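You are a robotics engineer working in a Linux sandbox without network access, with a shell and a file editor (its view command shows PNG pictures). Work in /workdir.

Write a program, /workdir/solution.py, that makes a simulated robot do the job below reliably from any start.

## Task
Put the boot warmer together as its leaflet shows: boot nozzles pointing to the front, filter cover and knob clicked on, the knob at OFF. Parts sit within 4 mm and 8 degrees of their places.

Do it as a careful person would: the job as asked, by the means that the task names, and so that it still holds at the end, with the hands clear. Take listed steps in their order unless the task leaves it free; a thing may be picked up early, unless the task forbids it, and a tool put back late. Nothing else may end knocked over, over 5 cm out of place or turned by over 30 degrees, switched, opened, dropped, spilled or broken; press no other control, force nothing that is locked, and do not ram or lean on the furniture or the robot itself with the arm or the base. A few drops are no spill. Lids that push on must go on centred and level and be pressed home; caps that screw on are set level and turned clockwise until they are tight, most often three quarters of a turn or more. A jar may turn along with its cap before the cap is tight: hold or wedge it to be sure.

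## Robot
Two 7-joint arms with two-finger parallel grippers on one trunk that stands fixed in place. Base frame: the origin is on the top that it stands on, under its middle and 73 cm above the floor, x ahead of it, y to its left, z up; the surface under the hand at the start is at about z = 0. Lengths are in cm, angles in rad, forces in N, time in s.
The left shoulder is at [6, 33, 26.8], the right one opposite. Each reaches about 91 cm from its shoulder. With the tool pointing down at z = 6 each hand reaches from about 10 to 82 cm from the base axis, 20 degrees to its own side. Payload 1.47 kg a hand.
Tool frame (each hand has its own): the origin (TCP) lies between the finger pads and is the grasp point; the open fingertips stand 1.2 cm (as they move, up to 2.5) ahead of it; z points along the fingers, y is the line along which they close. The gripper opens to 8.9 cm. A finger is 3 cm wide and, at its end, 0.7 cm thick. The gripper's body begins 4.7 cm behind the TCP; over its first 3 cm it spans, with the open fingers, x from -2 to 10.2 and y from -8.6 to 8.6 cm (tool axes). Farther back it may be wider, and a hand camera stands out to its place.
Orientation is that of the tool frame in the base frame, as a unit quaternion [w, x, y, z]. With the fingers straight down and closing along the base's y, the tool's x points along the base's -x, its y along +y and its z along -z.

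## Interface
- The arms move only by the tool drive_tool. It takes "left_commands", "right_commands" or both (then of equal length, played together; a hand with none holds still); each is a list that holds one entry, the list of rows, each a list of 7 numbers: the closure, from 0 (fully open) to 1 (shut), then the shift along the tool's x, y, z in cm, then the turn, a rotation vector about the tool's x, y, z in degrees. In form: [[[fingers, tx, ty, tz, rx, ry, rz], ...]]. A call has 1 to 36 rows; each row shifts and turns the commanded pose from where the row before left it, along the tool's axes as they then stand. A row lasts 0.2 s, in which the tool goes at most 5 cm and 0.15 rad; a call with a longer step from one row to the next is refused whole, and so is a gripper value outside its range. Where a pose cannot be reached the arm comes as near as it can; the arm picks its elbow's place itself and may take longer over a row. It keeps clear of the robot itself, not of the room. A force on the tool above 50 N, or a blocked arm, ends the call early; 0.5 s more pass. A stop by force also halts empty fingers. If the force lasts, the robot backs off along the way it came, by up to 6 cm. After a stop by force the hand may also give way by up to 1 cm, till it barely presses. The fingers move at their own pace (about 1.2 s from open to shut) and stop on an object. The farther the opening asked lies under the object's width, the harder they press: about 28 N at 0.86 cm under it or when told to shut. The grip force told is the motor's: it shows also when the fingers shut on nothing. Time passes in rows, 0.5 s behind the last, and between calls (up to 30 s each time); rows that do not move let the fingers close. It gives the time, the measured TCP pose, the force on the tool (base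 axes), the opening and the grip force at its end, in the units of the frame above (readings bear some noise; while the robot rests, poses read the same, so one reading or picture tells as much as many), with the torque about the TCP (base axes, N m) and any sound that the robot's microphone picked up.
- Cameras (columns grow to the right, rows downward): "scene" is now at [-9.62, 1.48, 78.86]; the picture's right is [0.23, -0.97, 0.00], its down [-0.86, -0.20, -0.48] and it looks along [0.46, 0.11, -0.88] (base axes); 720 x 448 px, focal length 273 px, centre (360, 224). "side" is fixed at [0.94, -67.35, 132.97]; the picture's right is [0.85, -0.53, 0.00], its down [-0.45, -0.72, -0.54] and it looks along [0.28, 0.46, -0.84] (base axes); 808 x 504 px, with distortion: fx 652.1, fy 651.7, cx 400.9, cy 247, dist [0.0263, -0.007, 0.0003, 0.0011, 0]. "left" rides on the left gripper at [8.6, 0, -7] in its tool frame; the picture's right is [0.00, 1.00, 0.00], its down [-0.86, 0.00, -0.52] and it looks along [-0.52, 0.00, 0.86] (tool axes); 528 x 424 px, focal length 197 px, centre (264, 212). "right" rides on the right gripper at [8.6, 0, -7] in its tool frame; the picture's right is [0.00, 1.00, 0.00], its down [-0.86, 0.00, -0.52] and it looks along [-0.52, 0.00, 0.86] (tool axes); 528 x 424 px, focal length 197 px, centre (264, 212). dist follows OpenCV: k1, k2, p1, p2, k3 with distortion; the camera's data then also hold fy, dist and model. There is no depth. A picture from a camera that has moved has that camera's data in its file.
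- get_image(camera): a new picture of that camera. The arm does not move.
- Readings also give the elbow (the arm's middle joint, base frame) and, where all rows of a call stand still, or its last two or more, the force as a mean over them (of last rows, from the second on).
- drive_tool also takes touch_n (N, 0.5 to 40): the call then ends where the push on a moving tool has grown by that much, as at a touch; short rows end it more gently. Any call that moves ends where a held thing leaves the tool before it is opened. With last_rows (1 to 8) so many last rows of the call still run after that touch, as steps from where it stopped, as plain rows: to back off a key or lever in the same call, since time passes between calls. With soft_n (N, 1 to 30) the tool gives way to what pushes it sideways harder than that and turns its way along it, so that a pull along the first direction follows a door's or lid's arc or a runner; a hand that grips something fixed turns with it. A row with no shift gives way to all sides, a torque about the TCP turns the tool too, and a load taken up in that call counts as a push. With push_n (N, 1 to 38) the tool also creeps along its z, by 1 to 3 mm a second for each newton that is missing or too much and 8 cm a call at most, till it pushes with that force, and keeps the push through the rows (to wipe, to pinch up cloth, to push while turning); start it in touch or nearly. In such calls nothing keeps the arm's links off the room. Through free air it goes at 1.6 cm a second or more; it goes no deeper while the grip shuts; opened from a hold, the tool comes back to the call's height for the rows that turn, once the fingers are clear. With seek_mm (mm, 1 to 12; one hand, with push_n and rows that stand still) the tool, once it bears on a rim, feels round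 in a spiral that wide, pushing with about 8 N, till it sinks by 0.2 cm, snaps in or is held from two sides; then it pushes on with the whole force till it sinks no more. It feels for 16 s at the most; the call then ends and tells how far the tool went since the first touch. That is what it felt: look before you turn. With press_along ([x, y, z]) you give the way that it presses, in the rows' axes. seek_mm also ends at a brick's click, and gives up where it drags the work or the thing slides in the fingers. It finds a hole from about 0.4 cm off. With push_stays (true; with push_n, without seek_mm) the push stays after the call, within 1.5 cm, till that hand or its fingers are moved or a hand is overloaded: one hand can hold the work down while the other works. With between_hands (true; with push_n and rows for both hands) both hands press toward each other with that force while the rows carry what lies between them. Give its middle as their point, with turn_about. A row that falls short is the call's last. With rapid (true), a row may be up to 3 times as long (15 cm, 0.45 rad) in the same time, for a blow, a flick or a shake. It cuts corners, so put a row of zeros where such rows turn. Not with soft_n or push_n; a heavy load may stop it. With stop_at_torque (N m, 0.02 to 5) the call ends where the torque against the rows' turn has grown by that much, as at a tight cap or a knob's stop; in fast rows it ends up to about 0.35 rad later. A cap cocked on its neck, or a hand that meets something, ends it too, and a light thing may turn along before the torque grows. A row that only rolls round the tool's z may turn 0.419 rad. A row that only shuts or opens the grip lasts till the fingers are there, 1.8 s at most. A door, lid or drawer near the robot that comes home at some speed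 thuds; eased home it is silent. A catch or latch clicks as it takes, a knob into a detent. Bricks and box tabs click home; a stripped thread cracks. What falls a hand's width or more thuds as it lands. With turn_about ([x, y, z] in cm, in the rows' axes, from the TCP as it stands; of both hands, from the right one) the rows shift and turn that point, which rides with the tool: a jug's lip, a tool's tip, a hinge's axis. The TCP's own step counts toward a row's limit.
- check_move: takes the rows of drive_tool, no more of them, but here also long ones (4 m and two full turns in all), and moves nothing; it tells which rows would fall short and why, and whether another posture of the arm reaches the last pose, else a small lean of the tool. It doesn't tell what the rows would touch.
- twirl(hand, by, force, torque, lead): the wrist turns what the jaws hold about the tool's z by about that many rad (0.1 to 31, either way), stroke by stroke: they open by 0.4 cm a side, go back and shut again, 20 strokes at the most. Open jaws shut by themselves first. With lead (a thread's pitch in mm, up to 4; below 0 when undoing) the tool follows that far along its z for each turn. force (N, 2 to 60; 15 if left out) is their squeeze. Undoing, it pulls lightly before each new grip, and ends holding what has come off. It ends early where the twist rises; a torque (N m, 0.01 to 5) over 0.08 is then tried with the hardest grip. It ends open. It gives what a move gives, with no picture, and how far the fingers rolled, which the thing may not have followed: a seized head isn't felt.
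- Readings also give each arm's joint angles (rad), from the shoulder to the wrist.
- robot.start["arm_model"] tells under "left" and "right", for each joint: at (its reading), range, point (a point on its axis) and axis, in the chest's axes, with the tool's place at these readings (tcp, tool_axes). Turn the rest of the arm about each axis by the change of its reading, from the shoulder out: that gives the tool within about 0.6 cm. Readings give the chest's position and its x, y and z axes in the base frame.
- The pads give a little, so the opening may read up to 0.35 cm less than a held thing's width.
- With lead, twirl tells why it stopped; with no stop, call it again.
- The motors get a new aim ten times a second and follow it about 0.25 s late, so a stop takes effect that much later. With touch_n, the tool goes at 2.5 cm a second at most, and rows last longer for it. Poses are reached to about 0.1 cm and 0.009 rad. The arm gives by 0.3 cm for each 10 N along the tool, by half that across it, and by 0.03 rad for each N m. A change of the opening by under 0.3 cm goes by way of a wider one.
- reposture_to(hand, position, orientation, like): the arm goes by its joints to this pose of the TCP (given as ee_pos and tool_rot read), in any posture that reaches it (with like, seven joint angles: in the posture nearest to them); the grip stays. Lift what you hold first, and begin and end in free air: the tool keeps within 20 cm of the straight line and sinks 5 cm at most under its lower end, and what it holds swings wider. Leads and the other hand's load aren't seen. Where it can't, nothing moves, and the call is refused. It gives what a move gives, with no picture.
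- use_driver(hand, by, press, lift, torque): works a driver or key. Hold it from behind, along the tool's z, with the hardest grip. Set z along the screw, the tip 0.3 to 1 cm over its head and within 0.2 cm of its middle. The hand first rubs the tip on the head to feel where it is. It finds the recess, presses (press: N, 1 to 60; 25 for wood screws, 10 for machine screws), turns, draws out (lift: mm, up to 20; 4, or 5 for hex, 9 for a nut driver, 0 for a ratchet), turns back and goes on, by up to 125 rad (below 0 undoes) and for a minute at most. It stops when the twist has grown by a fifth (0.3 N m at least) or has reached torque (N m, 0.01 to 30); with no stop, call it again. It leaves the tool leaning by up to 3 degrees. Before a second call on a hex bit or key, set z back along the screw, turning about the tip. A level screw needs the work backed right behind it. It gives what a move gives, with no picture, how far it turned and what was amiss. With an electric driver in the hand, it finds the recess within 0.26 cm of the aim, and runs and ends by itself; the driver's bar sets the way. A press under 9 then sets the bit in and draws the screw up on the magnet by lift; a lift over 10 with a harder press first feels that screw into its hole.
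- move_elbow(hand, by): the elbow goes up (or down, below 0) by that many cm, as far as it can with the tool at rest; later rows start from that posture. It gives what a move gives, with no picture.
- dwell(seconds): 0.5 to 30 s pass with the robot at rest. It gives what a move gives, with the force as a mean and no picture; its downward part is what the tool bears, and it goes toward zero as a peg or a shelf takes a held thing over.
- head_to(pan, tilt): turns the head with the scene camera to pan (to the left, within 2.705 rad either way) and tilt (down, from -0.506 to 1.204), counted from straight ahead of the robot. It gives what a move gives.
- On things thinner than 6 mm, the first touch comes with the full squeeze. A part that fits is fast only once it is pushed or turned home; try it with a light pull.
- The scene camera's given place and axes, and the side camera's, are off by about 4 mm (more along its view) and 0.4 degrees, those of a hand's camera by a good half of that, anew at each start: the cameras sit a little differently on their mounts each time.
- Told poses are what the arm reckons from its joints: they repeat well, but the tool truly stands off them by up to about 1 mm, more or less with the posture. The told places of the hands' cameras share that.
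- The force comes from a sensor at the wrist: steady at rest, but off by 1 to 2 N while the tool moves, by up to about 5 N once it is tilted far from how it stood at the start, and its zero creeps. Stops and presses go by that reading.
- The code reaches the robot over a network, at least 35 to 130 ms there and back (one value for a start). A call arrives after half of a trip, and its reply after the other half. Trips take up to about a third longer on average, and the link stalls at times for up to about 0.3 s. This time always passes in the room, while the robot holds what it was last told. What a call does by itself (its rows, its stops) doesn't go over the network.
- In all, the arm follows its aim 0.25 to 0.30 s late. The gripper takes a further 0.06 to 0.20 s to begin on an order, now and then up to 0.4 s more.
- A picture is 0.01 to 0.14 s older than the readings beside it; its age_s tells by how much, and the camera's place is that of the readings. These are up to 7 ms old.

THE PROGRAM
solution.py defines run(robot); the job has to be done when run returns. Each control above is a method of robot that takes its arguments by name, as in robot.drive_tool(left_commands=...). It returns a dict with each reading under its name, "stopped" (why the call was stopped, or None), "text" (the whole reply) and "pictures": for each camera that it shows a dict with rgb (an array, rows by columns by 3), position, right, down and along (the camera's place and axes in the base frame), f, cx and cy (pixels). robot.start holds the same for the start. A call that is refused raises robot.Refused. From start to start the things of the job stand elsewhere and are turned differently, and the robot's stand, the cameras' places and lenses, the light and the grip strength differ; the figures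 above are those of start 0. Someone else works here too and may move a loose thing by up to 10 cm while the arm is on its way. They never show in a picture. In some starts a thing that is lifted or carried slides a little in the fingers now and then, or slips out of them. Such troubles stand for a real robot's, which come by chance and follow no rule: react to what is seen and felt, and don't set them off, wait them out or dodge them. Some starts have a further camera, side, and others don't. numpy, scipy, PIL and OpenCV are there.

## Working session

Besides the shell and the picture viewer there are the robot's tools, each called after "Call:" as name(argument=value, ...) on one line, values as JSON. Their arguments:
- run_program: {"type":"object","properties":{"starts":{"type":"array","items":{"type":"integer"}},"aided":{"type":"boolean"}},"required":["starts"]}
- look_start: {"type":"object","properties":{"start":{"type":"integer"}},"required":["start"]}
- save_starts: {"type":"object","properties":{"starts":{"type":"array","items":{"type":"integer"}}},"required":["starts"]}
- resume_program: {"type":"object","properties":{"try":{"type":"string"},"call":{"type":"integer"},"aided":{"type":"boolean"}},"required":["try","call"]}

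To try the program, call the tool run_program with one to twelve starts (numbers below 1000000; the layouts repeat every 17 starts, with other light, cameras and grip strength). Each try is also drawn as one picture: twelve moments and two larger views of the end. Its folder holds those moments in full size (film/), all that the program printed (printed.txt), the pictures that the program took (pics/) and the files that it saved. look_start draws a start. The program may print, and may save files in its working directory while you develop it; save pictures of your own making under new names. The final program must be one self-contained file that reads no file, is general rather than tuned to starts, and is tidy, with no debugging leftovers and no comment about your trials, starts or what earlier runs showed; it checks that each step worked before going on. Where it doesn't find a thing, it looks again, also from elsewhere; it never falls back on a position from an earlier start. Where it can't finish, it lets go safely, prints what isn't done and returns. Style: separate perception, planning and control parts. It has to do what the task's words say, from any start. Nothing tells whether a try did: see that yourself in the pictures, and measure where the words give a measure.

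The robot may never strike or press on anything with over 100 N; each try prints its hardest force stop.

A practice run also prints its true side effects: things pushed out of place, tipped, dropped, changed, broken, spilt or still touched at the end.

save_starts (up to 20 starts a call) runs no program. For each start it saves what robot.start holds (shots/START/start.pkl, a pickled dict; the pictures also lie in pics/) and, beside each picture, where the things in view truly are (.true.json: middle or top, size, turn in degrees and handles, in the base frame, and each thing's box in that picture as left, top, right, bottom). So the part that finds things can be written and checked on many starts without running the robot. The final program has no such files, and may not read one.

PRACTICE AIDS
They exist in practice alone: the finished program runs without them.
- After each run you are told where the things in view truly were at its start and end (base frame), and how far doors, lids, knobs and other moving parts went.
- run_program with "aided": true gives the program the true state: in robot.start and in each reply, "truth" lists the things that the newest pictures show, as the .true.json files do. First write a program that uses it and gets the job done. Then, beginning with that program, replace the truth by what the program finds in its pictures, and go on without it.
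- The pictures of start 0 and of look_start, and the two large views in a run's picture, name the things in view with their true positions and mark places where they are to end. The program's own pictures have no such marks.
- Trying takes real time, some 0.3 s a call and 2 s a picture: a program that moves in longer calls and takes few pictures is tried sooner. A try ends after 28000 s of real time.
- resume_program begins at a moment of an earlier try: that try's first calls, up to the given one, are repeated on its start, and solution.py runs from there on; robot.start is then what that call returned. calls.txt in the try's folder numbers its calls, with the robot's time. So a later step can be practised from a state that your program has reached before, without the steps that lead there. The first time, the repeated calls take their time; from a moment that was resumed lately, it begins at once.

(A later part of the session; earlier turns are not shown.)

```bash
cd /workdir; python dev/pics.py 030_start365 t0=95 t1=330 | cut -c1-1500; python dev/pics.py 030_start366 t0=90 t1=420 | cut -c1-2200
```

```text
49l t99 (29.0,32.5,18.1) s15 | 51l t101 (27.0,33.0,10.3) s15 | 61l t118 (30.0,-1.0,20.5) s20 | 63l t120 (35.2,-2.4,20.5) s20 | 65l t122 (36.6,3.0,20.6) s20 | 68l t149 (35.4,26.5,21.3) s0 | 70l t151 (35.3,26.7,15.2) s0 | 78l t167 (60.0,45.0,12.2) s0 | 83l t174 (60.3,44.8,20.1) s1 | 88r t185 (32.3,27.9,18.8) s0 | 90r t188 (32.3,27.9,10.6) s0 | 98r t199 (33.9,1.1,18.3) s0 | 104r t211 (34.0,1.3,22.4) s1 | 108r t216 (27.4,24.1,15.0) s15 | 110r t218 (27.4,22.3,8.1) s15 | 118r t230 (33.9,2.5,15.9) s15 | 124r t240 (34.0,5.3,22.1) s15 | 129r t246 (29.4,-45.2,14.9) s15 | 133r t250 (23.4,-22.1,28.8) s20 | 135r t252 (27.3,-29.6,22.9) s20 | 137r t254 (25.4,-32.9,22.9) s20 | 141r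 t263 (29.3,-42.0,15.1) s15 | 143r t265 (27.8,-43.5,7.6) s15 | 151r t276 (34.5,-8.2,15.5) s15 | 157r t286 (37.4,-7.2,22.1) s16 | 161r t291 (26.2,-27.5,15.8) s15 | 163r t293 (24.5,-28.7,8.0) s15 | 172r t307 (27.7,-2.5,15.1) s15 | 178r t318 (27.6,0.4,21.9) s15 | 180r t320 (24.4,-1.2,29.0) s20 | 182r t322 (29.6,0.2,29.0) s20 | 184r t324 (31.0,-5.0,28.9) s20
52l t104 (27.4,47.5,18.8) s0 | 54l t106 (27.4,47.5,10.7) s0 | 62l t117 (33.9,17.3,18.2) s0 | 68l t129 (34.0,17.7,22.4) s1 | 72l t134 (27.3,37.8,15.1) s15 | 74l t136 (27.5,36.0,8.0) s15 | 82l t148 (33.9,16.5,16.0) s15 | 89l t160 (33.9,14.0,22.6) s13 | 91l t161 (32.5,8.7,28.7) s20 | 93l t164 (37.8,10.2,28.7) s20 | 95l t166 (36.3,15.4,28.7) s20 | 98l t174 (33.9,16.3,22.4) s1 | 100l t176 (34.0,16.3,14.8) s0 | 106l t184 (33.9,16.3,15.8) s1 | 112l t194 (33.9,16.4,22.5) s0 | 116l t201 (29.3,-26.8,15.2) s15 | 118l t203 (27.8,-28.3,7.7) s15 | 126l t215 (34.6,7.0,15.7) s15 | 132l t225 (37.6,7.9,22.1) s15 | 138r t238 (13.5,-9.9,22.5) s20 | 140r t240 (18.7,-8.5,22.6) s20 | 142r t242 (20.1,-13.7,22.5) s20 | 146r t276 (24.0,-10.1,12.9) s37 | 148r t279 (20.5,-10.5,8.1) s37 | 152r t284 (13.6,-10.0,22.5) s20 | 154r t286 (18.8,-8.5,22.5) s20 | 156r t288 (20.1,-13.8,22.5) s20 | 160r t306 (12.6,-9.8,15.0) s20 | 162r t309 (15.0,-11.0,7.5) s20 | 170r t325 (27.6,11.7,15.2) s15 | 176r t336 (27.7,8.6,21.8) s15 | 181l t345 (25.7,8.8,29.0) s20 | 183l t348 (30.9,10.3,28.9) s20 | 185l t350 (29.5,15.5,28.9) s20 | 188l t357 (50.2,14.7,22.5) s1 | 190l t359 (50.1,14.7,16.3) s0 | 198l t373 (40.9,17.3,21.4) s1 | 204l t384 (41.1,17.3,27.3) s0 | 207l t390 (56.3,39.5,21.3) s0 | 209l t392 (56.3,39.7,15.1) s0 | 217l t406 (41.0,6.9,21.4) s1 | 223l t417 (41.1,6.9,27.3) s1
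```

View /workdir/runs/030_start365/film.png

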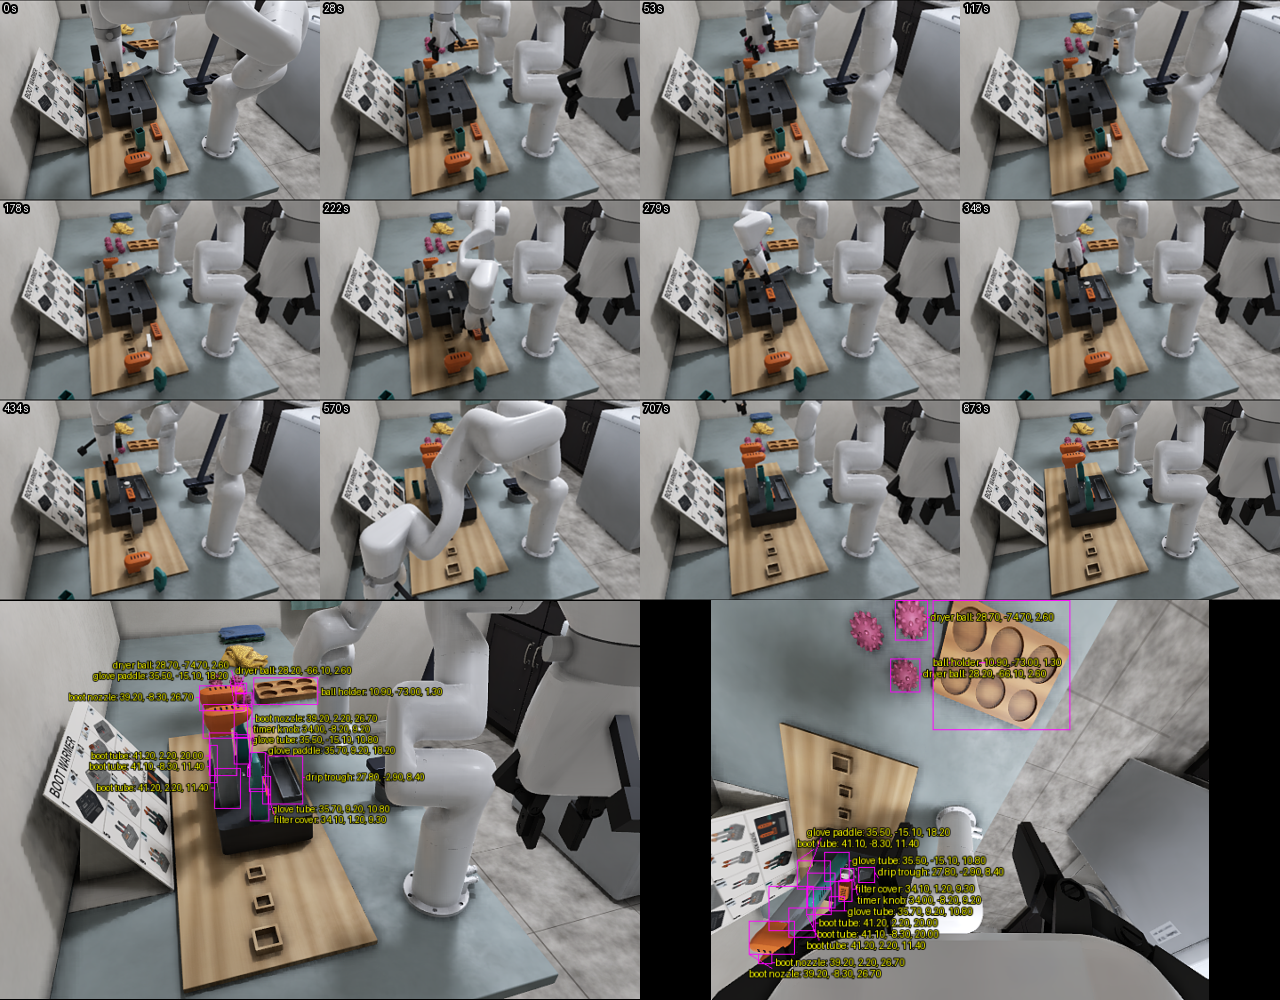

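```bash
cd /workdir && python dev/pics.py 030_start365 104 118 124 sc=0.9 && cp /tmp/m.png /tmp/m1.png && python dev/pics.py 030_start366 89 100 112 sc=0.9 && python -c "
import cv2,numpy as np
cv2.imwrite('/tmp/m.png',np.vstack([cv2.imread('/tmp/m1.png'),cv2.imread('/tmp/m.png')]))"; sed -n 82,112p runs/030_start366/calls.txt | tr '\n' ';'; echo; cmp solution.py /tmp/solution_028.py && cmp solution.py runs/030_start366/solution.py && echo final_is_tested; grep -nE "open\(|pickle|truth|imwrite" solution.py | head
```

```text
82 148.4 s get_image;83 150.4 s drive_tool;84 152.2 s drive_tool;85 155.1 s drive_tool;86 156.5 s drive_tool;87 157.7 s drive_tool;88 159.7 s drive_tool;89 159.8 s get_image;90 161.2 s reposture_to;91 161.2 s get_image;92 163.4 s reposture_to;93 163.5 s get_image;94 165.6 s reposture_to;95 165.8 s get_image;96 170.4 s drive_tool;97 173.8 s reposture_to;98 173.9 s get_image;99 175.6 s drive_tool;100 175.7 s get_image;101 179.1 s drive_tool;102 180.5 s drive_tool;103 181.3 s drive_tool;104 182.7 s drive_tool;105 183.6 s drive_tool;106 183.7 s get_image;107 186.1 s drive_tool;108 189.1 s drive_tool;109 190.6 s drive_tool;110 191.8 s drive_tool;111 193.8 s drive_tool;112 193.9 s get_image;
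final_is_tested
```

View /tmp/m.png

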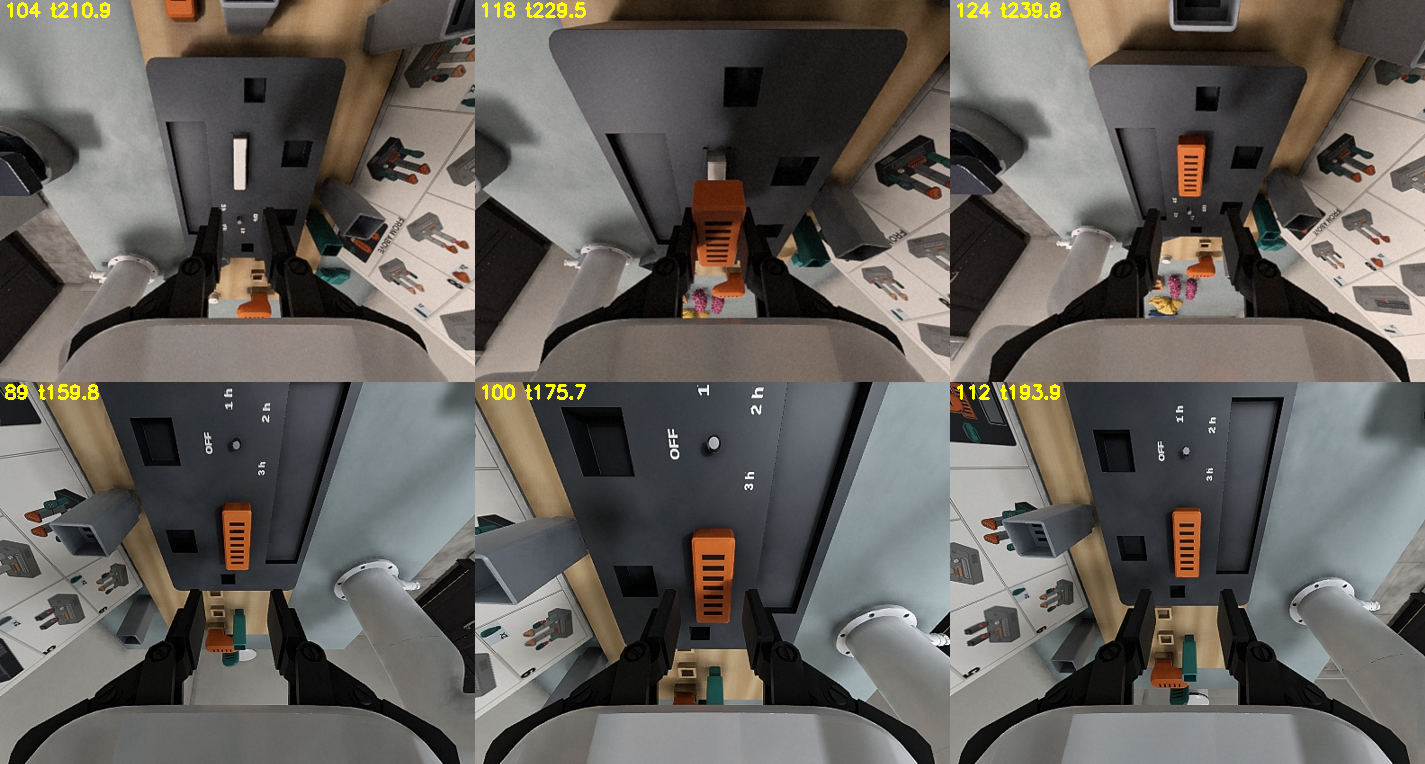

